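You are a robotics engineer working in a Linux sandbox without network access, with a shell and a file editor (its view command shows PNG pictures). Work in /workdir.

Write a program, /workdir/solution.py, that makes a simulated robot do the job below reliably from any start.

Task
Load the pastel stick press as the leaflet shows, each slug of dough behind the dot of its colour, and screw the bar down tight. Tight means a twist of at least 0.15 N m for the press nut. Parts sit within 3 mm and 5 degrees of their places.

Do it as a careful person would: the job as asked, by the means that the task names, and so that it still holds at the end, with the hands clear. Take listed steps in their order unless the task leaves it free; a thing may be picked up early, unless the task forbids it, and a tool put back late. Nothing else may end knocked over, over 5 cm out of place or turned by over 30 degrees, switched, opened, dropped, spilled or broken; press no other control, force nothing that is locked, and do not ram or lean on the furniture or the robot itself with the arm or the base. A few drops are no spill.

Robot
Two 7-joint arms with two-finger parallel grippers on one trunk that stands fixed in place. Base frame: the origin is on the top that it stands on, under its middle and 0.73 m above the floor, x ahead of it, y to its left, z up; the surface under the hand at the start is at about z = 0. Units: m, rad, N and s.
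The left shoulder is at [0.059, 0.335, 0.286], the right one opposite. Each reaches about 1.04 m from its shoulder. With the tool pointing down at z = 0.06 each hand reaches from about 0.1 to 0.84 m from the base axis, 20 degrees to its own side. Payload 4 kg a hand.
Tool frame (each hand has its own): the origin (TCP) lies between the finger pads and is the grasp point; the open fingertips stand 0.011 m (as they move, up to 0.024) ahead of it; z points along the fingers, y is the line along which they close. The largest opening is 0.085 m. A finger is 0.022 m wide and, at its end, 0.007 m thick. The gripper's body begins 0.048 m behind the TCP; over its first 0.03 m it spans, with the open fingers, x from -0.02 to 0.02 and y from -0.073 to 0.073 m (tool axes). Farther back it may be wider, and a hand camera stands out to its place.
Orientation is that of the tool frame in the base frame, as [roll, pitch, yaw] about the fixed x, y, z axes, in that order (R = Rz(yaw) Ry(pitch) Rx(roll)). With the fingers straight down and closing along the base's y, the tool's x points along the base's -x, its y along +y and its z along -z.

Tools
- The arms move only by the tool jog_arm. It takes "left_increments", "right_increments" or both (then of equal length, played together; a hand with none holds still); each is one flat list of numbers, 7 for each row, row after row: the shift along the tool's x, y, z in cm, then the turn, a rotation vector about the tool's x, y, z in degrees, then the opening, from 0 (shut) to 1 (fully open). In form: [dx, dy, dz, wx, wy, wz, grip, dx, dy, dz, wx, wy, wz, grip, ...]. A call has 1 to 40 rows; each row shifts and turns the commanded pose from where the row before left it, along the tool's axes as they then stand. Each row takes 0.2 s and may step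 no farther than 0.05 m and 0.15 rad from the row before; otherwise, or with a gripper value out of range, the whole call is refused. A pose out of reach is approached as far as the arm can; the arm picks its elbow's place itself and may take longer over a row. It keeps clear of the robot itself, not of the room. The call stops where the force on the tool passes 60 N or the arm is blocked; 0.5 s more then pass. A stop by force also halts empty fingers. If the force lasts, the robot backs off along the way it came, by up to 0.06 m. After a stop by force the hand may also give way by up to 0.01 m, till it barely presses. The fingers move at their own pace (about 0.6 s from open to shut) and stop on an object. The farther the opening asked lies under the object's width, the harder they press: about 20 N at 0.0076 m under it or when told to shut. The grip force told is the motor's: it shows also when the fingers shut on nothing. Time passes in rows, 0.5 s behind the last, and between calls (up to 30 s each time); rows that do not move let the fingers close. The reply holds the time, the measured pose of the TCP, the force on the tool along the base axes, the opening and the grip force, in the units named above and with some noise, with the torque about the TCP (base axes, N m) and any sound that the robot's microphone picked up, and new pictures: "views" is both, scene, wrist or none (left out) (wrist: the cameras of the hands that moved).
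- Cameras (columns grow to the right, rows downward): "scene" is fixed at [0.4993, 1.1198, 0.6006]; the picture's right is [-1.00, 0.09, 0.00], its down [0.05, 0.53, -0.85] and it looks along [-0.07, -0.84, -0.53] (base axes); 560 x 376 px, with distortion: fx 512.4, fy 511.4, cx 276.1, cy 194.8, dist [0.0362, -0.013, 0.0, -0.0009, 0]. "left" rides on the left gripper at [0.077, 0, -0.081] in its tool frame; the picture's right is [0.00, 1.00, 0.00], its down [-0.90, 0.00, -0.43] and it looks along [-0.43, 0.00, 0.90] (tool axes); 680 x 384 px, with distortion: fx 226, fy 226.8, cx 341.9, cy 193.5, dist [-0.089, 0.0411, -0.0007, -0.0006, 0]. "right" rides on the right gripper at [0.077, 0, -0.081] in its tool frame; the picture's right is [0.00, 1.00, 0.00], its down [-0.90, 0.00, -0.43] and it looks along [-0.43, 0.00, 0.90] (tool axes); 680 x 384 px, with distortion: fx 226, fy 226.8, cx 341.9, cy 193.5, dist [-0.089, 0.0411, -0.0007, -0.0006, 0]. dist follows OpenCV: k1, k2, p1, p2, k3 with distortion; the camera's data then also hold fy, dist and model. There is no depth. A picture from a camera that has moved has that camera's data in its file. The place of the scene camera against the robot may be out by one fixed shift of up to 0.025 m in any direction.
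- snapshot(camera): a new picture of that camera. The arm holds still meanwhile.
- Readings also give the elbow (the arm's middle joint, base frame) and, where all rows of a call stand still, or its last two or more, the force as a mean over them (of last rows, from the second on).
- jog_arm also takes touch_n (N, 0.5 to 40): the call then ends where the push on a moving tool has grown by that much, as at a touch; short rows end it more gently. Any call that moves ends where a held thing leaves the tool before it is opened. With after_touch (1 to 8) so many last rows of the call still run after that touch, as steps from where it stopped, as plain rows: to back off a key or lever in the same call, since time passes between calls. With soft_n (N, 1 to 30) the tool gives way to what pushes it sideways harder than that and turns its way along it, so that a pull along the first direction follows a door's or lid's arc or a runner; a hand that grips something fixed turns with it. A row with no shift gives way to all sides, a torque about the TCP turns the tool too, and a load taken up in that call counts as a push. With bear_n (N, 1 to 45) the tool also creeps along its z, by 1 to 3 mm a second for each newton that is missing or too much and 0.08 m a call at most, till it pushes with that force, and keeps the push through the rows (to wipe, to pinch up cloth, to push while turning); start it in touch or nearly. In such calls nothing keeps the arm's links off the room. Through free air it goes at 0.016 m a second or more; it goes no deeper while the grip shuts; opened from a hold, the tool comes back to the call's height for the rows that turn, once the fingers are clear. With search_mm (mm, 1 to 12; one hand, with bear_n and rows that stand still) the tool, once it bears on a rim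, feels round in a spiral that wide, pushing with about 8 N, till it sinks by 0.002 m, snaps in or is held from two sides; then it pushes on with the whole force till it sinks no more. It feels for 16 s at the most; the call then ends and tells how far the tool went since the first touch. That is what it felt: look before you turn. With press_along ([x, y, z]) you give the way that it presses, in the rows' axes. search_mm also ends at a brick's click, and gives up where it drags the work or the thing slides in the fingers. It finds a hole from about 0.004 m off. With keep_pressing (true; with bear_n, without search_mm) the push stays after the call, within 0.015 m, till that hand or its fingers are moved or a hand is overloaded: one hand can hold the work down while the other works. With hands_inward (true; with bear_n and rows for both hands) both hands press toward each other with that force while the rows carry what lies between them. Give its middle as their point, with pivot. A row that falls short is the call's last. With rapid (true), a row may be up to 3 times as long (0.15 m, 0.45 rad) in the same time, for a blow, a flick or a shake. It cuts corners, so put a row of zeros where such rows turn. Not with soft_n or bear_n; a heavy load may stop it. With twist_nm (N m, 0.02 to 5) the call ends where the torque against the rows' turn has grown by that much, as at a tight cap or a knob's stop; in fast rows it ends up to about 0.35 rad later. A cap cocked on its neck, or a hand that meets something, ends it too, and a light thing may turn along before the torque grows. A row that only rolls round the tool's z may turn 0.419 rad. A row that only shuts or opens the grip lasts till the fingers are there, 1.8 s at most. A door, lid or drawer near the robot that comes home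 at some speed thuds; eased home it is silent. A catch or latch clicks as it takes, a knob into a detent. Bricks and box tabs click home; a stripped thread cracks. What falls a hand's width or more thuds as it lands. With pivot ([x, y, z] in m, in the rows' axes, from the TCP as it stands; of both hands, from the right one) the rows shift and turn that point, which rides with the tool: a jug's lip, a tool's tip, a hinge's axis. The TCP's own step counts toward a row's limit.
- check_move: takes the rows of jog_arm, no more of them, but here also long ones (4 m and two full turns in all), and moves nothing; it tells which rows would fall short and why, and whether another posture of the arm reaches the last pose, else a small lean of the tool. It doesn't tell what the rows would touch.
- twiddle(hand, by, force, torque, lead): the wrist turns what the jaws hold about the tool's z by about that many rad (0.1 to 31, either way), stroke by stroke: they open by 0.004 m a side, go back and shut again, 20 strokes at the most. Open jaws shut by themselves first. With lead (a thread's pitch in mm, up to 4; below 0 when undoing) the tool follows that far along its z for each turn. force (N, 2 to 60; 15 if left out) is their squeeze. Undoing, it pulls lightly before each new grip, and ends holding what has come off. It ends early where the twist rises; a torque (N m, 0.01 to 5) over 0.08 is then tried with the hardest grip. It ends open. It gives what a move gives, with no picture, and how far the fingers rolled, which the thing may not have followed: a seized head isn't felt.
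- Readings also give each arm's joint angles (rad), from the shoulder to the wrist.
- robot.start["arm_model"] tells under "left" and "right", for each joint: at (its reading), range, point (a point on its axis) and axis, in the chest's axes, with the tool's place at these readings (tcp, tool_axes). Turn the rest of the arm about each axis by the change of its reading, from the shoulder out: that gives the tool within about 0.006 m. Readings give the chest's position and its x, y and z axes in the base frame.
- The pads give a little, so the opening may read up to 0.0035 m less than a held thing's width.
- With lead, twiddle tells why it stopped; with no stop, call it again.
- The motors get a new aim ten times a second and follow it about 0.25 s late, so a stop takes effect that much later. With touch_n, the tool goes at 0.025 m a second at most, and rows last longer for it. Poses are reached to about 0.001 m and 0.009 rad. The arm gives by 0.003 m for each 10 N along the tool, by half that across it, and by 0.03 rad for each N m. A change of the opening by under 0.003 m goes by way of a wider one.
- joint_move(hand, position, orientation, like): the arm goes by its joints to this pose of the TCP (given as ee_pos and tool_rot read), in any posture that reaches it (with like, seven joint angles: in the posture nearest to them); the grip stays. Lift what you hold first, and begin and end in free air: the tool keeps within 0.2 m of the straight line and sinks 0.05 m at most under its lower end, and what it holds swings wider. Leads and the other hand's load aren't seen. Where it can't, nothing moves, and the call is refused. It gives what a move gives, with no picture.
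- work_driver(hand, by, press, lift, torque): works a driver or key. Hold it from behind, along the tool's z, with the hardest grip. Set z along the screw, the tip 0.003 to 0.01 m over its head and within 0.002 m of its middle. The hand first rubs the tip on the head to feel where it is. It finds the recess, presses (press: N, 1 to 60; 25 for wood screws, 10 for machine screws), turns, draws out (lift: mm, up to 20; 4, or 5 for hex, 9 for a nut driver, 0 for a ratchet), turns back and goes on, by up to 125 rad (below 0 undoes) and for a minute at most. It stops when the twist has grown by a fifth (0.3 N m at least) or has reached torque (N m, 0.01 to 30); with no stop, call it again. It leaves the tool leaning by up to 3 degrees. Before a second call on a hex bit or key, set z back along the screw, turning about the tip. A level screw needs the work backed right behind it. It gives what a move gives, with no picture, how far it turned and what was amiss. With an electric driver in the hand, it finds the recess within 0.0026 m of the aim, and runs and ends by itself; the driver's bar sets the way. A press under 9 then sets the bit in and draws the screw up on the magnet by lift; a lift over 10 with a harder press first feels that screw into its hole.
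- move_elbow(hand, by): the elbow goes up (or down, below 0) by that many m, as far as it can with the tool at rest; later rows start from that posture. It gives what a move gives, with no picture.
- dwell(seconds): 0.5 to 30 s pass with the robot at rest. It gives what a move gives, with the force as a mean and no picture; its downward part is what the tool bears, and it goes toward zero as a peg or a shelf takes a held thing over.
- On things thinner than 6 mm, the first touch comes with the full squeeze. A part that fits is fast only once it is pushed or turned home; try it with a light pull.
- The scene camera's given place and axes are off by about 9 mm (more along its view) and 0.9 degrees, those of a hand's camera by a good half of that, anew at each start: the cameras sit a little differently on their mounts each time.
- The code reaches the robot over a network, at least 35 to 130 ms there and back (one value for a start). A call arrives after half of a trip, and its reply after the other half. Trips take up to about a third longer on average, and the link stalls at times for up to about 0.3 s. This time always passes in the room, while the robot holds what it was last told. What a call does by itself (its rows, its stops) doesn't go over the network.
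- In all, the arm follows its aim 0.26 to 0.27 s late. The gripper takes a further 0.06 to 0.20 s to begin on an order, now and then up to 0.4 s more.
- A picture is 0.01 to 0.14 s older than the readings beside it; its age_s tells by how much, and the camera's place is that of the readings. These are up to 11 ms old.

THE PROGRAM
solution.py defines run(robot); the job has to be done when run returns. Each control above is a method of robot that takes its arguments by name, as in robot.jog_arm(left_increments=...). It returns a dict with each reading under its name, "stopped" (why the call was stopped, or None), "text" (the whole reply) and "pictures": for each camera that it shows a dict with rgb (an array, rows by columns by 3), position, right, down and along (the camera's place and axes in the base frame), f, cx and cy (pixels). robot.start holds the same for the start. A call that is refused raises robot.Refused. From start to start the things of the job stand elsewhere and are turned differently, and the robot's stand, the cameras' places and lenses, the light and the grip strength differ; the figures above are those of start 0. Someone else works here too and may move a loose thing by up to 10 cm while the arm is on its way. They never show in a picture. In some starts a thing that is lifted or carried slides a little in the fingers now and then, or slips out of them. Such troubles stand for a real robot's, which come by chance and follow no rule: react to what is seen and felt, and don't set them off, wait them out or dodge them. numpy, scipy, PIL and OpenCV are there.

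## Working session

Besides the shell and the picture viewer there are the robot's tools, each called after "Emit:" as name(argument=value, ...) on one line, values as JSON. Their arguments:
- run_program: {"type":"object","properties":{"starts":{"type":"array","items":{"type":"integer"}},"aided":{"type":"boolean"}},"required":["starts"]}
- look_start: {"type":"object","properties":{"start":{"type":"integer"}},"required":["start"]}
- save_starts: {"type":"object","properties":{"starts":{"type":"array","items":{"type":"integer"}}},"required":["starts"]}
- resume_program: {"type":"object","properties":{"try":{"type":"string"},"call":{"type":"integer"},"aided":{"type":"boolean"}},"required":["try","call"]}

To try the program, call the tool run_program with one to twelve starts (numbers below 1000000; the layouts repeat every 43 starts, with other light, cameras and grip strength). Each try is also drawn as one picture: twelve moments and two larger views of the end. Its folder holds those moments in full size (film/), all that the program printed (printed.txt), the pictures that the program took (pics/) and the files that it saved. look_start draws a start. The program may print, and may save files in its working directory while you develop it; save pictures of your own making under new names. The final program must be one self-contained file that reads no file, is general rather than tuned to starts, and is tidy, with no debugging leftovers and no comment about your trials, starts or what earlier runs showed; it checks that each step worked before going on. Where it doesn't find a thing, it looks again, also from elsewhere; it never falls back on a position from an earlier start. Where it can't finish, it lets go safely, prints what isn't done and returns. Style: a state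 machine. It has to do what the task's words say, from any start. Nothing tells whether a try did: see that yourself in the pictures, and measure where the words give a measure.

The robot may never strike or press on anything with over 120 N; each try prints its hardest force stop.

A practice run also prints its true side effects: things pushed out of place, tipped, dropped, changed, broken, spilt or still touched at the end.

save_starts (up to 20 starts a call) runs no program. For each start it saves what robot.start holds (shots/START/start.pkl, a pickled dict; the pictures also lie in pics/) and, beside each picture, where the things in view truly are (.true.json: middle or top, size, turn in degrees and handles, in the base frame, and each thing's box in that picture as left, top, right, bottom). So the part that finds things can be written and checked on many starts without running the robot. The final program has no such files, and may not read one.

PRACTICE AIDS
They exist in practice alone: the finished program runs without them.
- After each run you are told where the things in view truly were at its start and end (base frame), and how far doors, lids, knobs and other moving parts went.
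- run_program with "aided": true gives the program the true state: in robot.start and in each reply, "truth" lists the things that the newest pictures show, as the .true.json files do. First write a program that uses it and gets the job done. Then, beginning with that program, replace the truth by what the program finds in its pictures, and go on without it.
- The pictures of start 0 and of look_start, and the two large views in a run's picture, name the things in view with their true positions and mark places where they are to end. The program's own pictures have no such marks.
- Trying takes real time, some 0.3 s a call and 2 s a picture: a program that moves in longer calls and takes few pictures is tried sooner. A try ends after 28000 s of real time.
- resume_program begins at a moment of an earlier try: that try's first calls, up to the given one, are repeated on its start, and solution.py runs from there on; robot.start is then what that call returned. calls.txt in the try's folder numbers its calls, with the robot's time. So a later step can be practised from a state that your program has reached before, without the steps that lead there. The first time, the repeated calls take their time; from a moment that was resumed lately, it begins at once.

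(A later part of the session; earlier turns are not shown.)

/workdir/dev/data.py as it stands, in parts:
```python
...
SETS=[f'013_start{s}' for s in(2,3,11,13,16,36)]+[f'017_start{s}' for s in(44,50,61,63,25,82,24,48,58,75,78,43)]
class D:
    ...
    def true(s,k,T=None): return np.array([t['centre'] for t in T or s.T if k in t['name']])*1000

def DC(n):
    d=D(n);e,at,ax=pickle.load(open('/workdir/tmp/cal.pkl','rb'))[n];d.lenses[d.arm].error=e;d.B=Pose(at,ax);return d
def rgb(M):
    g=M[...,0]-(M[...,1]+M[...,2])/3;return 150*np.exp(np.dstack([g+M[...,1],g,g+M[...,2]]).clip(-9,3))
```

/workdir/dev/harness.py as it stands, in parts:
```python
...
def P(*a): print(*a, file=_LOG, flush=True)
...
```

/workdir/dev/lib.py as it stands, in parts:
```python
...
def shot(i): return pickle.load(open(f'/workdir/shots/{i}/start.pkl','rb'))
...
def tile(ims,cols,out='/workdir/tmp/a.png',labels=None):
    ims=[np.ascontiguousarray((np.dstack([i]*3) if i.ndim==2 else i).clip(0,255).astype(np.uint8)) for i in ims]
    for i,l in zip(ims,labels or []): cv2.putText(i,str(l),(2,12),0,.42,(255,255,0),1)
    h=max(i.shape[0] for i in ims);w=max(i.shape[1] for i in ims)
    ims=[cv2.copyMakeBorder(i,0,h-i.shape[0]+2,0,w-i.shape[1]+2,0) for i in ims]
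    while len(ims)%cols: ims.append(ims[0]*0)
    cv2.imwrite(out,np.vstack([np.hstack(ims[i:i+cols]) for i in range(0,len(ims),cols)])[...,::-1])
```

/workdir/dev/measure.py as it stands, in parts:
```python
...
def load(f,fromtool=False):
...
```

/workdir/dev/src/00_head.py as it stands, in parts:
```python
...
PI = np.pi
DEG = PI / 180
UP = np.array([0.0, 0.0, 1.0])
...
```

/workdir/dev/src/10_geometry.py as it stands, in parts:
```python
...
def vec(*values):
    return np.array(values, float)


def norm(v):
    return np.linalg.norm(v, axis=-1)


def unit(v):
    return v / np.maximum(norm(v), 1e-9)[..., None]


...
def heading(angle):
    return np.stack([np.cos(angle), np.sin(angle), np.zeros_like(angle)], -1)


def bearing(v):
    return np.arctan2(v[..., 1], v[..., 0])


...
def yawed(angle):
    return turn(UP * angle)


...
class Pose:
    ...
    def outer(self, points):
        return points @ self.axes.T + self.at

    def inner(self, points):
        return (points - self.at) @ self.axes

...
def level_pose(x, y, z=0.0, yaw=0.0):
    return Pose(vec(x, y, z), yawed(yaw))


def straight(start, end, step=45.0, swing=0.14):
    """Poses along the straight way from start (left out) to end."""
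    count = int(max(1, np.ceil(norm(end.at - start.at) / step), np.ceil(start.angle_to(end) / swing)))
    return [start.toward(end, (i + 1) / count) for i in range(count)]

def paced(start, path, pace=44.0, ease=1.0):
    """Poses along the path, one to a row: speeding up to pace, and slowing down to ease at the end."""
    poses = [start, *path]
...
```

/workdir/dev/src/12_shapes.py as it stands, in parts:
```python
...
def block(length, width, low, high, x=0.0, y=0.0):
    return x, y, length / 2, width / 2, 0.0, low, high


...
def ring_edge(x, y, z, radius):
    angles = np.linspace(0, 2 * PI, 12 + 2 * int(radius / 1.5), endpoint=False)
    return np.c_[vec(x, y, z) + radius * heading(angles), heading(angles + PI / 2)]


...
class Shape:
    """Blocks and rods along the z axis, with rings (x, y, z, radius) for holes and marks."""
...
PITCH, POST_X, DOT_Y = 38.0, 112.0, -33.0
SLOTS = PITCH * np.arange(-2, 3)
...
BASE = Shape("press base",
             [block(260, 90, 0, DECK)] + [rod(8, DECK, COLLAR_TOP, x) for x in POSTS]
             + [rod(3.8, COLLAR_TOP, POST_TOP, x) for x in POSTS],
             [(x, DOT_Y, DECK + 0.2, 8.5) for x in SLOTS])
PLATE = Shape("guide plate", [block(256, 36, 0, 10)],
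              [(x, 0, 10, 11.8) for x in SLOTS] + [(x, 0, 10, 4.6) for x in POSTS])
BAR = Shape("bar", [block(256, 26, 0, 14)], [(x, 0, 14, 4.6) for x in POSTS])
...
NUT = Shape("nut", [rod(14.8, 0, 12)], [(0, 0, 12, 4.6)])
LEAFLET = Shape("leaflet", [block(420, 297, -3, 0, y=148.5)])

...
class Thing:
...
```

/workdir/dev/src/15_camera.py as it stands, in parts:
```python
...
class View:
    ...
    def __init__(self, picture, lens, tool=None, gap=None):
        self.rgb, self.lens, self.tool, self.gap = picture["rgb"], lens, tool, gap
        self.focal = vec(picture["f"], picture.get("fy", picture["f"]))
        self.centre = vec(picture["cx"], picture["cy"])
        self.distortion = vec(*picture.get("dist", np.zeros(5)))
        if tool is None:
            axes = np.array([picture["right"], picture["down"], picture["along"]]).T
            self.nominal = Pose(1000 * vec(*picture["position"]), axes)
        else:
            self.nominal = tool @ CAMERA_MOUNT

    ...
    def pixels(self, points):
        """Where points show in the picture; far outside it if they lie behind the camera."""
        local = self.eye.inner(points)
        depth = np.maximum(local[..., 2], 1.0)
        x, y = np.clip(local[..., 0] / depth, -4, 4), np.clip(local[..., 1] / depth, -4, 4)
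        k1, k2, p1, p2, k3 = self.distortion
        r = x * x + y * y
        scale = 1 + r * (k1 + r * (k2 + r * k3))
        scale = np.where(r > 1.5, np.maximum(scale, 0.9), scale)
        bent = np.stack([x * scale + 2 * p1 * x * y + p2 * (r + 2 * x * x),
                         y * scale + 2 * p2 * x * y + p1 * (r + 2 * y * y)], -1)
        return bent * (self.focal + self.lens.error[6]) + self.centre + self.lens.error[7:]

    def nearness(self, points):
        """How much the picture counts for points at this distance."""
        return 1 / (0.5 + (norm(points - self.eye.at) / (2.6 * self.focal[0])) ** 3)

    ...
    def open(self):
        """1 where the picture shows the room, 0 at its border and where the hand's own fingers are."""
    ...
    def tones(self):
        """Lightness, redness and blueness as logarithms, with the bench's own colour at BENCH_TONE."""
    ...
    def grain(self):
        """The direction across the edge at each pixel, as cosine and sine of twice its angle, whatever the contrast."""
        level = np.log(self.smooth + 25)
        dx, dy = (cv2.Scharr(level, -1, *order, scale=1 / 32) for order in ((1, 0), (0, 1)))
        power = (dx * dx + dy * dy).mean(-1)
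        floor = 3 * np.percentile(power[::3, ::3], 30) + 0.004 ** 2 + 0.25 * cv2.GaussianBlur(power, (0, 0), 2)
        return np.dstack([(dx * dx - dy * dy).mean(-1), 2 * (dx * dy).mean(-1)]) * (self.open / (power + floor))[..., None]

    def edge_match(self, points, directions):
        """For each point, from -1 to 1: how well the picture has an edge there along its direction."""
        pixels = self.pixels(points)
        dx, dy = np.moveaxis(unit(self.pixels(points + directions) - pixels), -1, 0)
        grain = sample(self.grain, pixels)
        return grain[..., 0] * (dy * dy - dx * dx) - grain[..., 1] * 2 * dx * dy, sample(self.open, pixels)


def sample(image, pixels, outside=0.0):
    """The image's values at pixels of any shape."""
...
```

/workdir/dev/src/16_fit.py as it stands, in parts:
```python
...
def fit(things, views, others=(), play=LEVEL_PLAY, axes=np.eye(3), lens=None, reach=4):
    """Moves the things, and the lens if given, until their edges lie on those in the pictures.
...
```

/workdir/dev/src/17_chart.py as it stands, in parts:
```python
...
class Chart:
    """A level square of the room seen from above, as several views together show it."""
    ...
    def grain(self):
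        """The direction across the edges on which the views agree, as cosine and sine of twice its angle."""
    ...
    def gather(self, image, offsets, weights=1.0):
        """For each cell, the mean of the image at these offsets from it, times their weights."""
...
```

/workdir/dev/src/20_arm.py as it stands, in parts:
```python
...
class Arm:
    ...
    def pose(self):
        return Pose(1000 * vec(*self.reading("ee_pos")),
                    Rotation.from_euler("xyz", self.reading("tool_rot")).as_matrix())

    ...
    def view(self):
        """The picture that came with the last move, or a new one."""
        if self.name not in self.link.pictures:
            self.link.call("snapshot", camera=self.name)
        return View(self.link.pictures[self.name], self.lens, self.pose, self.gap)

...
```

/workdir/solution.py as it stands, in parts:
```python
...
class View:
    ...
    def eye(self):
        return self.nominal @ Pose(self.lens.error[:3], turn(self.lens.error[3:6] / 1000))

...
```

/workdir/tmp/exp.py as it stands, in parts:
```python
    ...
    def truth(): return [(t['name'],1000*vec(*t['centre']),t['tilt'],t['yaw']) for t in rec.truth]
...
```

View /workdir/tmp/a.png

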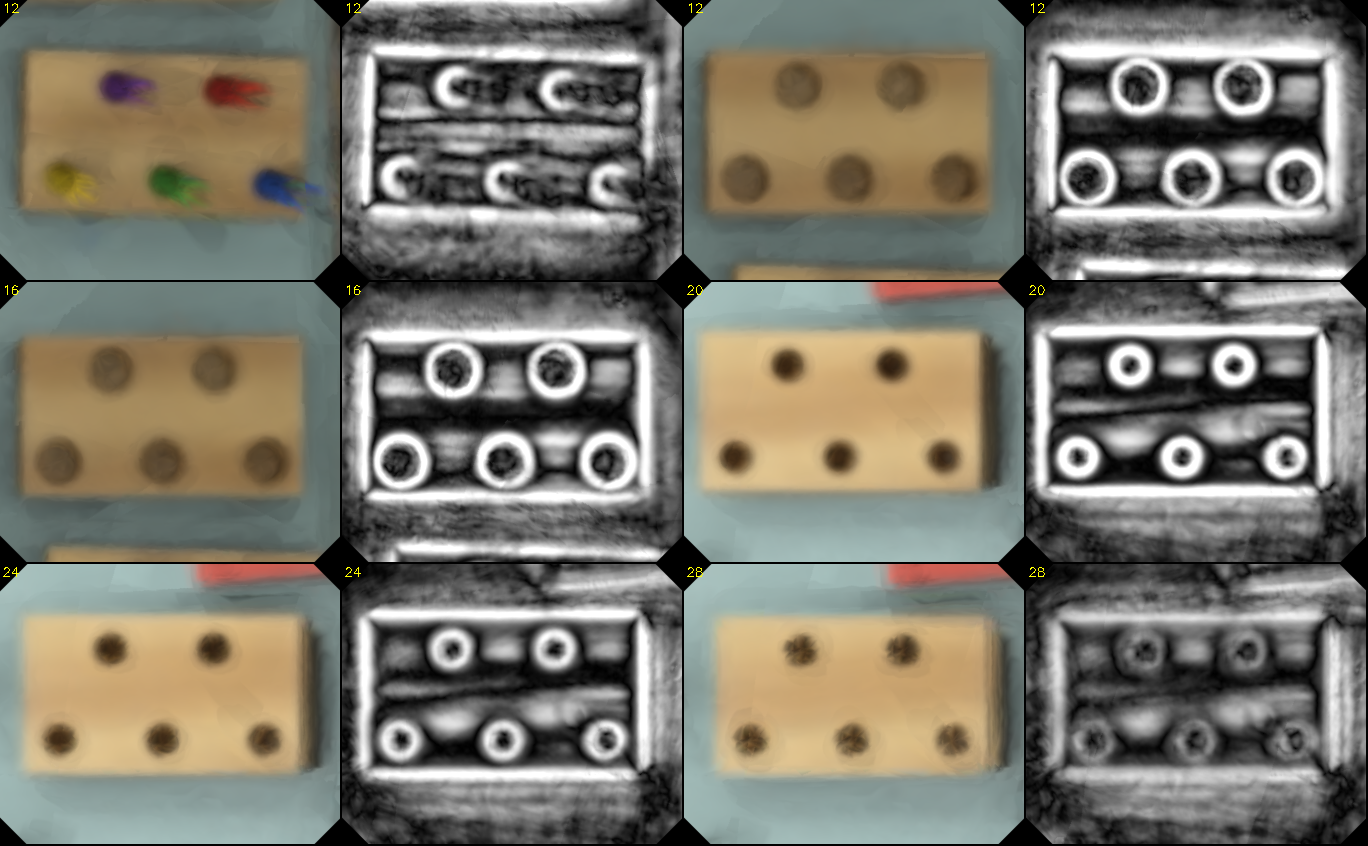

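```bash
cd /workdir && python3 - <<'E'
p='/workdir/dev/src/12_shapes.py';s=open(p).read()
s=s.replace('''LEAFLET = Shape(''','''RACK_HOLES = np.array([(26.0 * k, 23.0 if k % 2 else -23.0, 4.0) for k in range(-2, 3)])
RACKS = [Shape("rack", [block(140, 80, 0, height)], [(x, y, height, radius) for x, y, _ in RACK_HOLES])
         for height, radius in ((12, 12.0), (12, 8.2), (20, 8.2))]
LEAFLET = Shape(''')
open(p,'w').write(s)
E
cat > tmp/f.py <<'E'
import sys;sys.path.insert(0,'dev')
from data import *
from collections import Counter
print(Counter((t['name'][:6],round(t['centre'][2]*1000)) for i in range(43) for t in truth(i)))
def edge_map(C,shape,yaw):
    e=shape.creases;top=shape.solids[0,6];e=e[abs(e[:,2]-top)<1];R=yawed(yaw);p=e[:,:3]@R.T;a=2*(bearing(e[:,3:])+yaw)
    return C.gather(C.grain[...,0],p,-np.cos(a))+C.gather(C.grain[...,1],p,-np.sin(a))
def best(C,shape,yaws):
    S=np.array([edge_map(C,shape,y) for y in yaws]);k,i,j=np.unravel_index(S.argmax(),S.shape)
    return Thing(shape,level_pose(*C.points[i,j,:2],0,yaws[k]),score=S.max())
def tone(vs,pts):
    o=[]
    for v in vs:
        p=v.pixels(pts);o.append(np.where((sample(v.open,p)>.99)[:,None],sample(v.tones,p),np.nan))
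    return np.nanmedian(o,0)
st={};F={}
for n in SETS:
    d=DC(n);t=time.time();C=Chart(d.survey,vec(470,np.sign(d.B.at[1])*350,12),1000)
    T=[best(C,s,np.arange(0,m,4)*DEG) for s,m in((BASE,360),(PLATE,180),(BAR,180),(RACKS[0],360),(NUT,1))]
    q=[fit([x],d.survey) for x in T];F[n]=[(x.pose.at,x.pose.axes) for x in T]
    print(n,vec(*[x.score for x in T]),vec(*q),norm(T[0].pose.at-d.B.at).round(1),round(time.time()-t,1))
    A=lambda k,pts:st.setdefault(k,[]).append(np.median(tone(d.survey,np.atleast_2d(pts)),0))
    for i in range(5): A(f'dot{i}',d.B.outer(vec(SLOTS[i],DOT_Y,16)))
    for k,x,y,z in(('base',T[0],25,16),('plate',T[1],0,10),('bar',T[2],0,14),('rack',T[3],0,12)): A(k,x.pose.outer(np.array([(u*(.5 if k=='rack' else 1),y,z) for u in(-97,-57,-19,19,57,97)])))
    A('nut',T[4].pose.outer(ring_edge(0,0,12,10)[:,:3]))
    for c in d.true('rammer'): A('ramtop',c+UP*22);A('ramshank',c-UP*10)
    for c in d.true('tube'): A('tube',c)
    for i,c in enumerate(d.true('slug')): A(f'slug{i}',c+UP*15)
for k,v in st.items(): print(k,*np.nanpercentile(v,[0,15,50,85,100],0).T)
pickle.dump(F,open('tmp/flat0.pkl','wb'))
E
python3 tmp/f.py 2>&1 | grep -v Warn
```

```text
Counter({('pastel', 24): 215, ('rammer', 22): 214, ('mould ', 30): 206, ('press ', 67): 43, ('mould ', 34): 9, ('rammer', 10): 1})
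013_start2 [0.53 0.7  0.6  0.67 0.63] [0.8  0.89 0.95 0.89 0.8 ] 0.1 10.3
013_start3 [0.52 0.68 0.53 0.66 0.61] [0.82 0.92 0.96 0.9  0.74] 0.1 10.0
013_start11 [0.48 0.68 0.59 0.66 0.63] [0.82 0.84 0.94 0.87 0.78] 0.2 9.7
013_start13 [0.55 0.66 0.52 0.68 0.66] [0.81 0.85 0.94 0.86 0.77] 0.1 9.6
013_start16 [0.57 0.49 0.56 0.65 0.63] [0.81 0.8  0.94 0.86 0.78] 0.1 9.9
013_start36 [0.53 0.66 0.68 0.66 0.66] [0.74 0.83 0.93 0.79 0.79] 0.1 9.8
017_start44 [0.57 0.55 0.63 0.66 0.56] [0.83 0.89 0.95 0.91 0.76] 0.0 10.1
017_start50 [0.56 0.6  0.53 0.67 0.63] [0.8  0.88 0.93 0.88 0.75] 0.1 9.9
017_start61 [0.54 0.62 0.67 0.67 0.65] [0.79 0.74 0.92 0.83 0.74] 0.1 8.3
017_start63 [0.56 0.66 0.65 0.69 0.63] [0.78 0.9  0.94 0.86 0.8 ] 0.1 9.4
017_start25 [0.5  0.61 0.58 0.68 0.59] [0.79 0.82 0.94 0.86 0.74] 0.0 8.7
017_start82 [0.54 0.59 0.69 0.66 0.64] [0.81 0.88 0.96 0.87 0.79] 0.1 8.7
017_start24 [0.58 0.69 0.51 0.66 0.53] [0.82 0.9  0.94 0.88 0.78] 0.2 9.5
017_start48 [0.54 0.63 0.53 0.66 0.6 ] [0.81 0.86 0.96 0.88 0.77] 0.1 10.5
017_start58 [0.54 0.63 0.56 0.67 0.57] [0.83 0.89 0.96 0.91 0.76] 0.1 10.4
017_start75 [0.52 0.68 0.68 0.69 0.61] [0.8  0.89 0.96 0.9  0.79] 0.0 8.8
017_start78 [0.49 0.62 0.56 0.64 0.62] [0.79 0.9  0.94 0.84 0.73] 0.1 9.1
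017_start43 [0.57 0.68 0.65 0.65 0.63] [0.82 0.86 0.96 0.85 0.72] 0.0 10.3
dot0 [-0.52 -0.48 -0.39 -0.35 -0.32] [0.81 0.85 0.88 0.9  0.93] [-0.05 -0.04 -0.03 -0.03 -0.02]
dot1 [-0.15 -0.11 -0.03  0.03  0.05] [0.03 0.06 0.08 0.09 0.1 ] [-1.   -0.96 -0.94 -0.88 -0.83]
dot2 [-0.47 -0.4  -0.32 -0.27 -0.25] [-0.63 -0.6  -0.57 -0.54 -0.53] [-0.67 -0.63 -0.6  -0.56 -0.52]
dot3 [-0.43 -0.36 -0.21 -0.2  -0.16] [-0.45 -0.38 -0.36 -0.34 -0.32] [0.54 0.56 0.58 0.61 0.66]
dot4 [-0.33 -0.3  -0.14 -0.1  -0.06] [0.32 0.33 0.34 0.37 0.43] [0.61 0.62 0.64 0.67 0.75]
base [-0.57 -0.47 -0.42 -0.34 -0.27] [-0.33 -0.29 -0.25 -0.23 -0.23] [-0.02 -0.01 -0.01 -0.01 -0.  ]
plate [0.29 0.33 0.36 0.41 0.43] [-0.09 -0.07 -0.05 -0.04 -0.02] [-0.04 -0.02  0.    0.02  0.04]
bar [-0.45 -0.41 -0.37 -0.31 -0.29] [0.63 0.68 0.72 0.74 0.77] [-0.12 -0.11 -0.1  -0.09 -0.08]
rack [-0.16 -0.15 -0.1  -0.07 -0.03] [0.16 0.17 0.17 0.18 0.18] [-0.41 -0.41 -0.4  -0.39 -0.37]
nut [-0.33 -0.31 -0.22 -0.14 -0.09] [0.1  0.13 0.14 0.15 0.16] [-0.83 -0.79 -0.77 -0.7  -0.57]
ramtop [0.16 0.36 0.45 0.48 0.54] [-0.11 -0.07 -0.04 -0.03 -0.01] [-0.04 -0.03 -0.02  0.01  0.06]
ramshank [-0.61 -0.49 -0.41 -0.34  0.3 ] [-0.12 -0.1  -0.08 -0.04  0.  ] [-0.12 -0.08 -0.07 -0.06 -0.03]
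tube [-0.55 -0.34 -0.28 -0.21 -0.13] [-0.2  -0.19 -0.18 -0.17  0.07] [-0.18 -0.01  0.    0.    0.01]
slug0 [-0.86 -0.82 -0.71 -0.68 -0.65] [1.17 1.18 1.19 1.21 1.22] [-0.1  -0.09 -0.08 -0.07 -0.07]
slug1 [-0.31 -0.29 -0.19 -0.15 -0.14] [0.07 0.09 0.1  0.1  0.11] [-1.35 -1.34 -1.31 -1.28 -1.25]
slug2 [-0.63 -0.61 -0.54 -0.5  -0.48] [-0.73 -0.72 -0.71 -0.71 -0.7 ] [-0.84 -0.84 -0.83 -0.82 -0.82]
slug3 [-0.59 -0.57 -0.52 -0.48 -0.41] [-0.55 -0.55 -0.54 -0.52 -0.5 ] [0.69 0.69 0.7  0.7  0.71]
slug4 [-0.56 -0.53 -0.44 -0.41 -0.4 ] [0.51 0.52 0.52 0.53 0.53] [0.82 0.84 0.85 0.85 0.85]
```

```bash
cd /workdir && cat > tmp/t.py <<'E'
import sys;sys.path.insert(0,'dev')
from data import *
acc={};ex=[]
U,V=np.meshgrid(np.arange(-25,25.1,.4),np.arange(50,-50.1,-.4))
for n in SETS[6:]:
    d=DC(n)
    for kind,shape in(('tube',TUBE),('rammer',RAMMER)):
      for c in d.true(kind):
        for v in d.survey+d.base+d.close:
            if v.gap<30 or norm(d.true(kind,v.truth).reshape(-1,3)-c).min(initial=9)>1.5: continue
            s=unit(v.eye.at-c);side=unit(np.cross(UP,s));up=np.cross(s,side)
            p=v.pixels(c+U[...,None]*side+V[...,None]*up)
            if sample(v.open,p).min()<1: continue
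            r=norm(v.eye.at-c);k=(kind,0 if r<260 else 1 if r<450 else 2,int(np.clip(np.arccos(s[2])/DEG//12,0,4)))
            L=sample(v.tones,p)[...,0];L=L-np.median(L);acc.setdefault(k,[]).append(L)
ims=[];lab=[]
for r in range(3):
  for kind in('tube','rammer'):
    for a in range(5):
        A=acc.get((kind,r,a),[U*0]);ims.append(128+np.median(A,0)*(500 if kind=='tube' else 200));lab.append(f'{r} {a*12} n{len(A)}')
rng=np.random.default_rng(0)
for r in(0,1):
  for a in (0,1,2,3,4)*2:
    A=acc.get(('tube',r,a),[U*0]);ims.append(128+A[rng.integers(len(A))]*400)
tile(ims,10,labels=lab)
E
python3 tmp/t.py
```

```text
(no output)
```

View /workdir/tmp/a.png

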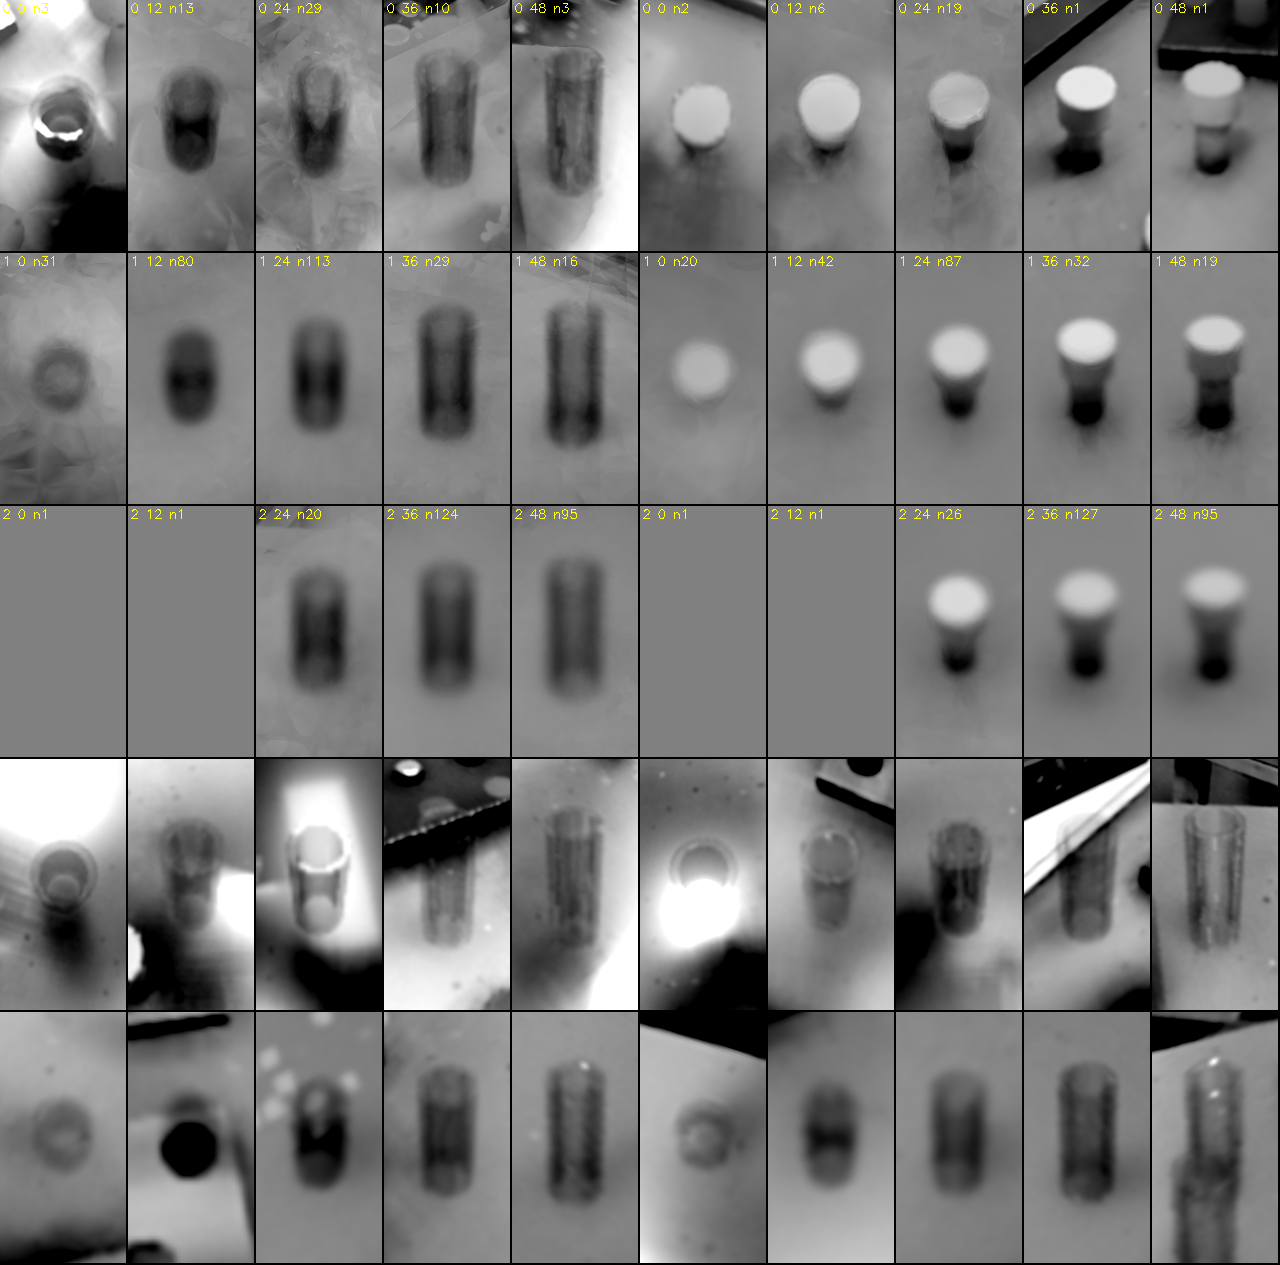

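```bash
cd /workdir && cat > dev/src/18_find.py <<'E'
COLOURS = ("red", "yellow", "green", "blue", "purple")
HUES = {"red": (1.0, -0.07, 0.3), "yellow": (0.09, -1.15, 0.25), "green": (-0.64, -0.72, 0.25),
        "blue": (-0.45, 0.64, 0.25), "purple": (0.43, 0.74, 0.25), "brass": (0.14, -0.75, 0.17),
        "wood": (0.17, -0.4, 0.12), "steel": (-0.03, -0.03, 0.09), "dark teal": (-0.28, 0.0, 0.09),
        "bench": (-0.16, -0.02, 0.06)}        # redness, blueness, tolerance


def likeness(tones, colour):
    redness, blueness, tolerance = HUES[colour]
    return np.exp(-((tones[..., 1] - redness) ** 2 + (tones[..., 2] - blueness) ** 2) / (2 * tolerance ** 2))


def features(shape, colour, middles, axes, view):
    middles, axes = np.float32(middles[:, None]), np.float32(axes[:, None])
    sight = unit(np.float32(view.eye.at) - middles)
    side = unit(np.cross(axes, sight))
    front = np.cross(side, axes)
    heights = np.float32([0.15, 0.33, 0.5, 0.72, 0.88])[:, None] * np.float32(shape.height)
    radii = np.float32([[shape.solids[shape.solids[:, 6] > height[0]][0, 4] - shape.clear] for height in heights])
    spine = middles + (heights - np.float32(shape.height / 2)) * axes
    (left, shown_left), (right, shown_right) = (view.edge_match(spine + way * radii * side, axes) for way in (-1, 1))
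    shown = (shown_left * shown_right).mean(1)
    sides = ((np.minimum(left, right) + (left + right) / 2) / 2).mean(1)
    cos, sin = (np.float32(f(vec(50, 75, 105, 130) * DEG))[:, None] for f in (np.cos, np.sin))
    ends = []
    for way, radius in ((-1, radii[0]), (1, radii[-1])):
        out = -way * np.sign((axes * sight).sum(-1, keepdims=True)) * front
        rim = middles + np.float32(way * shape.height / 2) * axes + radius * (cos * side + sin * out)
        ends.append(view.edge_match(rim, cos * out - sin * side)[0].mean(1))
    inside = sum(sample(view.tones, view.pixels(spine + way * radii * side)) for way in (-0.45, 0.45)) / 2
    beside = np.minimum(*(sample(view.tones, view.pixels(spine + way * (radii + 5) * side))[..., 0] for way in (-1, 1)))
    dark = np.clip((beside - inside[..., 0]) / 0.08, 0, 1).mean(1)
    top = sample(view.tones, view.pixels(middles + np.float32(shape.height / 2) * axes))[:, 0, 0]
    return np.stack([sides, *ends, dark, likeness(inside, colour).mean(1), np.clip((top - beside[:, -1]) / 0.2, 0, 1)], -1), shown
E
python3 - <<'E'
p='/workdir/dev/src/15_camera.py';s=open(p).read()
a=s.index('        local = self.eye.inner(points)');b=s.index('    def nearness')
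s=s[:a]+'''        eye, kind = self.eye, points.dtype
        local = (points.reshape(-1, 3) - eye.at.astype(kind)) @ eye.axes.astype(kind)
        depth = np.maximum(local[:, 2], 1.0)
        x, y = np.clip(local[:, 0] / depth, -4, 4), np.clip(local[:, 1] / depth, -4, 4)
        k1, k2, p1, p2, k3 = self.distortion.tolist()
        fx, fy, cx, cy = np.r_[self.focal + self.lens.error[6], self.centre + self.lens.error[7:]].tolist()
        r = x * x + y * y
        near = np.minimum(r, 3.5)
        scale = 1 + near * (k1 + near * (k2 + near * k3)) + 2 * (p1 * y + p2 * x)
        return np.stack([(x * scale + p2 * r) * fx + cx, (y * scale + p1 * r) * fy + cy], -1).reshape(*points.shape[:-1], 2)

'''+s[b:]
s=s.replace('vec(picture["cx"], picture["cy"])','vec(picture["cx"], picture["cy"])')
s=s.replace('''        dx, dy = np.moveaxis(unit(self.pixels(points + directions) - pixels), -1, 0)
        grain = sample(self.grain, pixels)
        return grain[..., 0] * (dy * dy - dx * dx) - grain[..., 1] * 2 * dx * dy, sample(self.open, pixels)''','''        dx, dy = np.moveaxis(self.pixels(points + directions) - pixels, -1, 0)
        grain = sample(self.grain, pixels)
        match = (grain[..., 0] * (dy * dy - dx * dx) - grain[..., 1] * 2 * dx * dy) / (dx * dx + dy * dy + 1e-12)
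        return match, sample(self.open, pixels)''')
s=s.replace("floor = 3 * np.percentile(power[::3, ::3], 30)","floor = 3 * float(np.percentile(power[::3, ::3], 30))")
open(p,'w').write(s)
p='/workdir/dev/src/10_geometry.py';s=open(p).read()
s=s.replace("return np.linalg.norm(v, axis=-1)",'return np.sqrt(np.einsum("...i,...i", v, v))').replace("range(count)]\n\ndef paced","range(count)]\n\n\ndef paced")
open(p,'w').write(s)
E
cat > tmp/r.py <<'E'
import sys;sys.path.insert(0,'dev')
from data import *
print({tuple(np.round(shot(i)['pictures']['left']['dist'][:2],2).tolist()) for i in range(20)})
out={}
for n in SETS:
    d=DC(n);t=time.time();s=np.sign(d.B.at[1]);u=heading(s*PI/4);w=heading(s*PI/4+PI/2);A=np.vstack([d.true(k) for k in('tube','rammer','slug')])
    G=np.array([u*a+w*b for a in np.arange((A@u).min()-40,(A@u).max()+30,4) for b in np.arange((A@w).min()-40,(A@w).max()+40,4)])
    for k,sh,col in(('tube',TUBE,'bench'),('rammer',RAMMER,'steel')):
        M=G+UP*sh.height/2;F=0;W=.5
        for v in d.survey:
            f,sh_=features(sh,col,M,np.tile(UP,(len(M),1)),v);wt=sh_**2*v.nearness(M);F=F+f*wt[:,None];W=W+wt
        out[n,k]=(np.float32(G),np.float32(F/W[:,None]),{j:d.true(j) for j in('tube','rammer','slug')},W)
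    print(n,len(G),round(time.time()-t,1),end=';')
pickle.dump(out,open('/tmp/feat.pkl','wb'))
E
python3 tmp/r.py; cat > tmp/r2.py <<'E'
import sys;sys.path.insert(0,'dev')
from data import *
out=pickle.load(open('/tmp/feat.pkl','rb'))
for k,w,ex in(('rammer',vec(1,.3,.7,0,.3,.5),('slug','rammer')),('tube',vec(1,.4,.3,.7,0,0),('slug','rammer','tube'))):
  w/=w.sum()
  for n in SETS:
    G,F,T,W=out[n,k];S=F@w
    D_=lambda P:norm(G[:,None,:2]-P[None,:,:2])
    tr=[np.argmax(np.where(dd<6,S,-9)) for dd in D_(T[k]).T];i=min(tr,key=lambda i:S[i])
    j=np.argmax(np.where(D_(np.vstack([T[e] for e in ex])).min(1)>20,S,-9))
    print(n,np.sort(S[tr])[[0,1,4]],F[i],round(W[i],1),'| false',round(S[j],2),F[j])
E
python3 tmp/r2.py
```

```text
{(-0.09, 0.04)}
013_start2 22320 2.9;013_start3 28282 3.5;013_start11 19430 2.6;013_start13 19293 2.0;013_start16 22540 2.3;013_start36 23920 2.8;017_start44 18480 2.3;017_start50 22017 3.0;017_start61 19152 2.1;017_start63 19980 2.3;017_start25 22002 2.3;017_start82 23449 2.8;017_start24 20886 2.0;017_start48 23808 3.1;017_start58 24366 3.0;017_start75 21840 2.2;017_start78 20709 2.4;017_start43 20416 2.4;013_start2 [0.52 0.56 0.61] [0.24 0.64 0.56 0.46 0.84 0.8 ] 11.0 | false 0.28 [0.02 0.12 0.   0.   0.94 0.91]
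013_start3 [0.51 0.52 0.63] [0.2  0.55 0.61 0.47 0.75 0.8 ] 8.3 | false 0.29 [0.02 0.09 0.26 0.48 0.8  0.69]
013_start11 [0.46 0.53 0.57] [0.1  0.56 0.59 0.33 0.87 0.69] 9.1 | false 0.31 [ 0.11  0.07 -0.03  0.    0.92  0.94]
013_start13 [0.5  0.5  0.61] [0.14 0.6  0.59 0.46 0.85 0.83] 9.8 | false 0.3 [0.14 0.62 0.22 0.74 0.62 0.36]
013_start16 [0.51 0.56 0.62] [0.32 0.58 0.57 0.58 0.56 0.74] 2.4 | false 0.29 [0.48 0.52 0.15 0.82 0.25 0.  ]
013_start36 [0.49 0.56 0.61] [0.1  0.33 0.65 0.21 0.81 0.93] 6.8 | false 0.3 [ 0.43 -0.13 -0.11  0.04  0.78  0.59]
017_start44 [0.43 0.51 0.63] [0.15 0.53 0.45 0.43 0.69 0.76] 10.7 | false 0.28 [ 0.35 -0.06 -0.06  0.    0.55  0.66]
017_start50 [0.5  0.53 0.62] [0.22 0.55 0.57 0.5  0.66 0.84] 6.9 | false 0.31 [0.2  0.38 0.31 0.57 0.56 0.34]
017_start61 [0.52 0.52 0.66] [0.2  0.6  0.64 0.47 0.8  0.76] 7.4 | false 0.3 [0.01 0.16 0.13 0.03 0.75 0.92]
017_start63 [0.53 0.54 0.58] [0.11 0.49 0.69 0.16 0.85 0.96] 11.8 | false 0.28 [0.01 0.2  0.3  0.48 0.73 0.6 ]
017_start25 [0.22 0.52 0.57] [ 0.07  0.11 -0.06  0.    0.83  0.58] 7.4 | false 0.3 [0.18 0.41 0.24 0.47 0.5  0.42]
017_start82 [0.56 0.57 0.64] [0.13 0.68 0.8  0.28 0.8  0.87] 10.3 | false 0.29 [ 0.38 -0.05 -0.2   0.    0.75  0.73]
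017_start24 [0.51 0.56 0.58] [0.17 0.68 0.55 0.38 0.77 0.88] 7.6 | false 0.32 [ 0.17 -0.03  0.16  0.    0.79  0.77]
017_start48 [0.52 0.53 0.61] [0.29 0.62 0.52 0.51 0.79 0.78] 7.4 | false 0.3 [ 0.2   0.03 -0.16  0.03  0.89  0.94]
017_start58 [0.49 0.54 0.61] [0.13 0.45 0.65 0.3  0.8  0.82] 9.3 | false 0.29 [-0.02  0.06  0.18  0.05  0.84  0.87]
017_start75 [0.52 0.58 0.62] [0.32 0.37 0.61 0.6  0.74 0.78] 7.2 | false 0.33 [0.16 0.67 0.26 0.77 0.56 0.4 ]
017_start78 [0.47 0.51 0.63] [0.24 0.38 0.54 0.47 0.71 0.73] 4.8 | false 0.28 [0.   0.09 0.23 0.47 0.77 0.72]
017_start43 [0.52 0.53 0.57] [0.31 0.46 0.62 0.51 0.74 0.68] 7.6 | false 0.31 [-0.05  0.22  0.32  0.14  0.67  0.85]
013_start2 [0.39 0.57 0.68] [0.32 0.35 0.34 0.54 0.74 0.13] 10.2 | false 0.42 [0.28 0.48 0.18 0.68 0.52 0.28]
013_start3 [0.41 0.45 0.73] [0.4  0.39 0.39 0.45 0.74 0.2 ] 7.2 | false 0.4 [0.22 0.55 0.14 0.69 0.59 0.1 ]
013_start11 [0.47 0.57 0.72] [0.4  0.35 0.2  0.75 0.86 0.06] 8.1 | false 0.42 [0.3  0.43 0.18 0.69 0.59 0.17]
013_start13 [0.57 0.57 0.68] [0.52 0.5  0.26 0.81 0.81 0.08] 7.2 | false 0.41 [0.27 0.49 0.22 0.66 0.6  0.31]
013_start16 [0.4  0.51 0.74] [0.34 0.35 0.48 0.49 0.82 0.52] 8.9 | false 0.35 [0.22 0.35 0.03 0.68 0.54 0.33]
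013_start36 [0.54 0.6  0.7 ] [0.46 0.45 0.44 0.74 0.86 0.24] 8.8 | false 0.42 [0.29 0.48 0.23 0.65 0.59 0.2 ]
017_start44 [0.5  0.57 0.77] [0.44 0.29 0.42 0.74 0.88 0.06] 9.2 | false 0.41 [0.31 0.41 0.12 0.68 0.64 0.15]
017_start50 [0.58 0.61 0.74] [0.6  0.47 0.26 0.76 0.86 0.08] 7.8 | false 0.37 [0.23 0.35 0.18 0.66 0.6  0.27]
017_start61 [0.44 0.5  0.75] [0.46 0.26 0.28 0.57 0.74 0.17] 5.5 | false 0.39 [0.22 0.54 0.14 0.66 0.54 0.4 ]
017_start63 [0.6  0.65 0.69] [0.59 0.52 0.34 0.77 0.9  0.01] 10.6 | false 0.41 [0.25 0.44 0.22 0.71 0.52 0.2 ]
017_start25 [0.19 0.31 0.67] [0.25 0.26 0.38 0.   0.71 0.78] 8.4 | false 0.4 [0.29 0.32 0.17 0.69 0.62 0.25]
017_start82 [0.63 0.64 0.76] [0.56 0.56 0.5  0.82 0.78 0.01] 9.8 | false 0.4 [0.22 0.5  0.26 0.67 0.51 0.2 ]
017_start24 [0.18 0.49 0.71] [0.25 0.23 0.26 0.02 0.44 0.81] 8.1 | false 0.39 [0.25 0.42 0.09 0.69 0.59 0.19]
017_start48 [0.47 0.49 0.72] [0.4  0.38 0.39 0.67 0.83 0.15] 8.2 | false 0.39 [0.22 0.52 0.13 0.67 0.57 0.25]
017_start58 [0.46 0.55 0.76] [0.45 0.55 0.29 0.5  0.78 0.8 ] 6.7 | false 0.36 [0.15 0.48 0.14 0.68 0.52 0.17]
017_start75 [0.36 0.49 0.7 ] [0.24 0.46 0.18 0.54 0.69 0.42] 7.2 | false 0.43 [0.3  0.56 0.1  0.69 0.58 0.35]
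017_start78 [0.55 0.59 0.64] [0.5  0.58 0.43 0.67 0.83 0.27] 6.8 | false 0.41 [0.27 0.48 0.06 0.72 0.54 0.19]
017_start43 [0.42 0.53 0.67] [0.24 0.29 0.2  0.84 0.17 0.27] 10.4 | false 0.39 [0.23 0.46 0.23 0.66 0.59 0.07]
```

```bash
cd /workdir && cat > tmp/t2.py <<'E'
import sys;sys.path.insert(0,'dev')
from data import *
out=pickle.load(open('/tmp/feat.pkl','rb'));ims=[];lab=[]
U,V=np.meshgrid(np.arange(-25,25.1,.55),np.arange(45,-45.1,-.55))
for n,rank in(('017_start25',0),('017_start25',1),('017_start24',0),('017_start75',0),('013_start2',0),('013_start16',0),('017_start43',0)):
    d=DC(n);G,F,T,W=out[n,'tube'];S=F@vec(1,.4,.3,.7,0,0)
    c=sorted(T['tube'],key=lambda c:S[norm(G[:,:2]-c[:2])<6].max())[rank];print(n,c);row=[]
    for v in sorted(d.survey+d.base+[v for v in d.close if v.gap>30],key=lambda v:norm(v.eye.at-c)+(0 if v in d.survey else 150)):
        s=unit(v.eye.at-c);side=unit(np.cross(UP,s));up=np.cross(s,side);p=v.pixels(c+U[...,None]*side+V[...,None]*up)
        if sample(v.open,p).mean()<.9 or len(row)==14: continue
        L=sample(v.smooth,p);m=np.median(L[50:110,30:60],(0,1));row.append(128+np.log(L/m+1e-3)*450);lab.append(round(norm(v.eye.at-c)))
    ims+=row
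tile(ims,14,labels=lab)
E
python3 tmp/t2.py
```

```text
017_start25 [761. 423.  30.]
017_start25 [728. 393.  30.]
017_start24 [765. 560.  30.]
017_start75 [623. 746.  30.]
013_start2 [ 550. -691.   30.]
013_start16 [ 498. -655.   30.]
017_start43 [685. 513.  34.]
```

View /workdir/tmp/a.png

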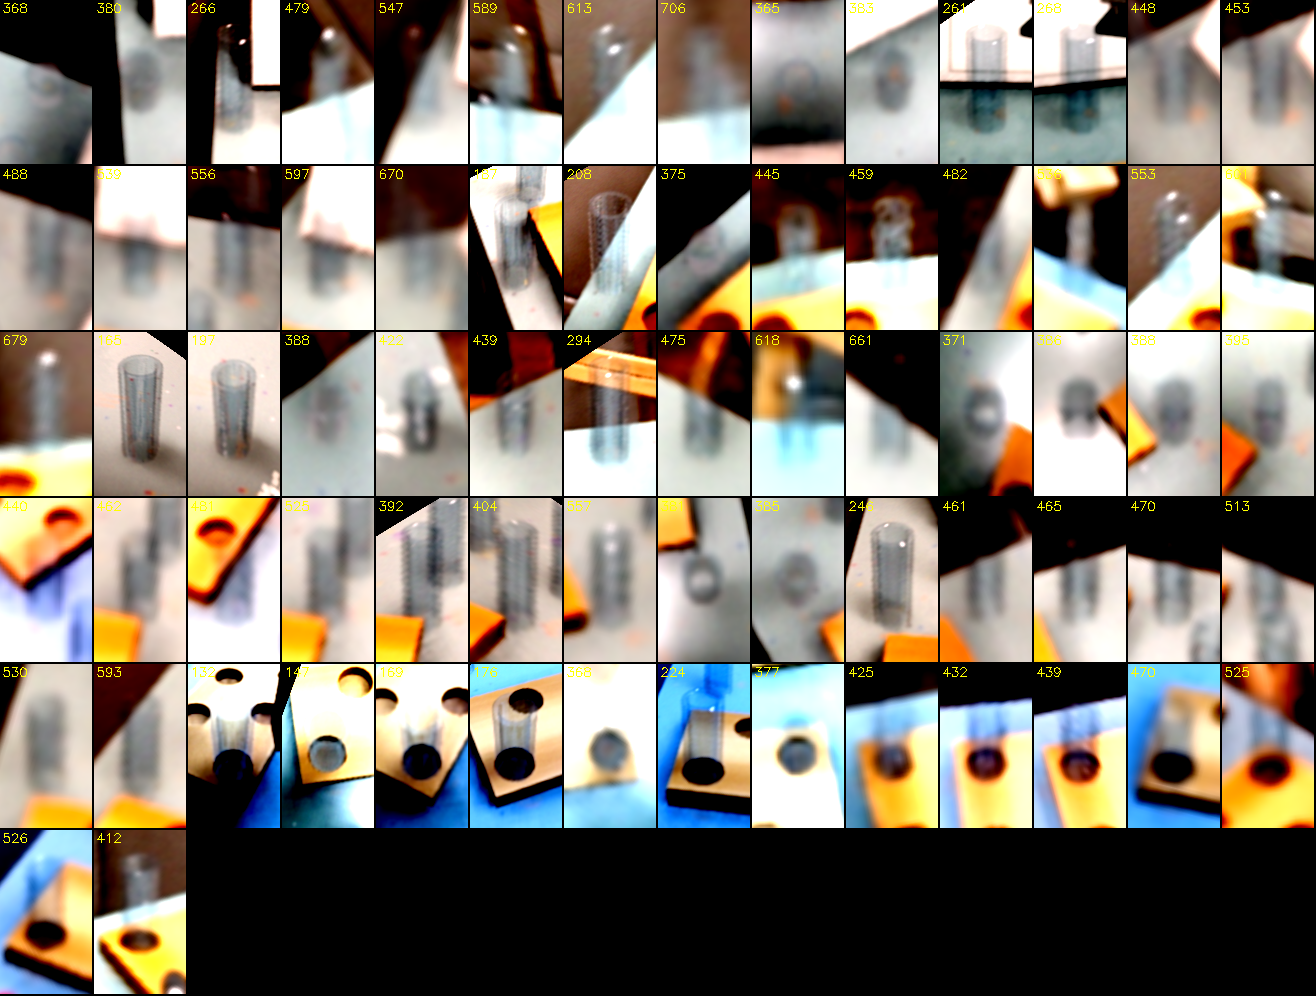

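```bash
cd /workdir && cat > tmp/t3.py <<'E'
import sys;sys.path.insert(0,'dev')
from data import *
X=[];ims=[];lab=[]
for n in SETS:
    d=DC(n)
    for c in d.true('tube'):
      for v in d.survey+d.base:
        s=unit(v.eye.at-c);side=unit(np.cross(UP,s));p=v.pixels(c+vec(-16,-5,5,16)[:,None]*side+vec(-15,0,15)[:,None,None]*UP)
        if sample(v.open,p).min()<1 or s[2]>.95: continue
        for t in sample(v.tones,p):
            if norm(t[0]-t[3])<.08: X.append(np.r_[(t[0]+t[3])/2,(t[1]+t[2]-t[0]-t[3])/2])
    if n in('017_start75','013_start36'):
        for z in(0,100,200,300):
            C=Chart(d.survey,vec(600,np.sign(d.B.at[1])*450,z),1360,4);ims.append(rgb(C.tones)[::-1]*(1+norm(C.grain)[::-1,:,None]*vec(1.5,0,0)));lab.append(z)
X=np.array(X)
for lo in np.arange(-1.4,.5,.15):
    m=(X[:,0]>lo)&(X[:,0]<lo+.15)
    if m.any(): print(m.sum(),np.median(X[m],0),np.percentile(X[m,3],[10,90]))
m=X[:,2]<-.25;print(m.sum(),np.median(X[m],0))
tile(ims,4,labels=lab)
E
python3 tmp/t3.py
```

```text
2 [-1.05  0.13 -0.19  0.33 -0.19  0.16] [0.33 0.34]
1 [-0.89 -0.01 -0.07  0.16 -0.07  0.06] [0.16 0.16]
2 [-0.76 -0.01 -0.08  0.14 -0.06  0.05] [0.11 0.18]
7 [-0.52 -0.14 -0.04 -0.09  0.    0.02] [-0.14  0.07]
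49 [-0.38 -0.16 -0.03 -0.13 -0.01  0.02] [-0.18 -0.09]
323 [-0.26 -0.15 -0.03 -0.17 -0.02  0.02] [-0.22 -0.11]
764 [-0.12 -0.15 -0.03 -0.18 -0.03  0.02] [-0.24 -0.14]
542 [-0.   -0.15 -0.02 -0.21 -0.03  0.02] [-0.26 -0.16]
32 [ 0.13 -0.15 -0.02 -0.23 -0.05  0.02] [-0.27 -0.18]
1 [ 0.39 -0.08  0.   -0.17 -0.03  0.02] [-0.17 -0.17]
5 [ 0.51 -0.11  0.03 -0.23 -0.01  0.  ] [-0.3  -0.15]
4 [-0.2   0.19 -0.41 -0.31 -0.13  0.21]
```

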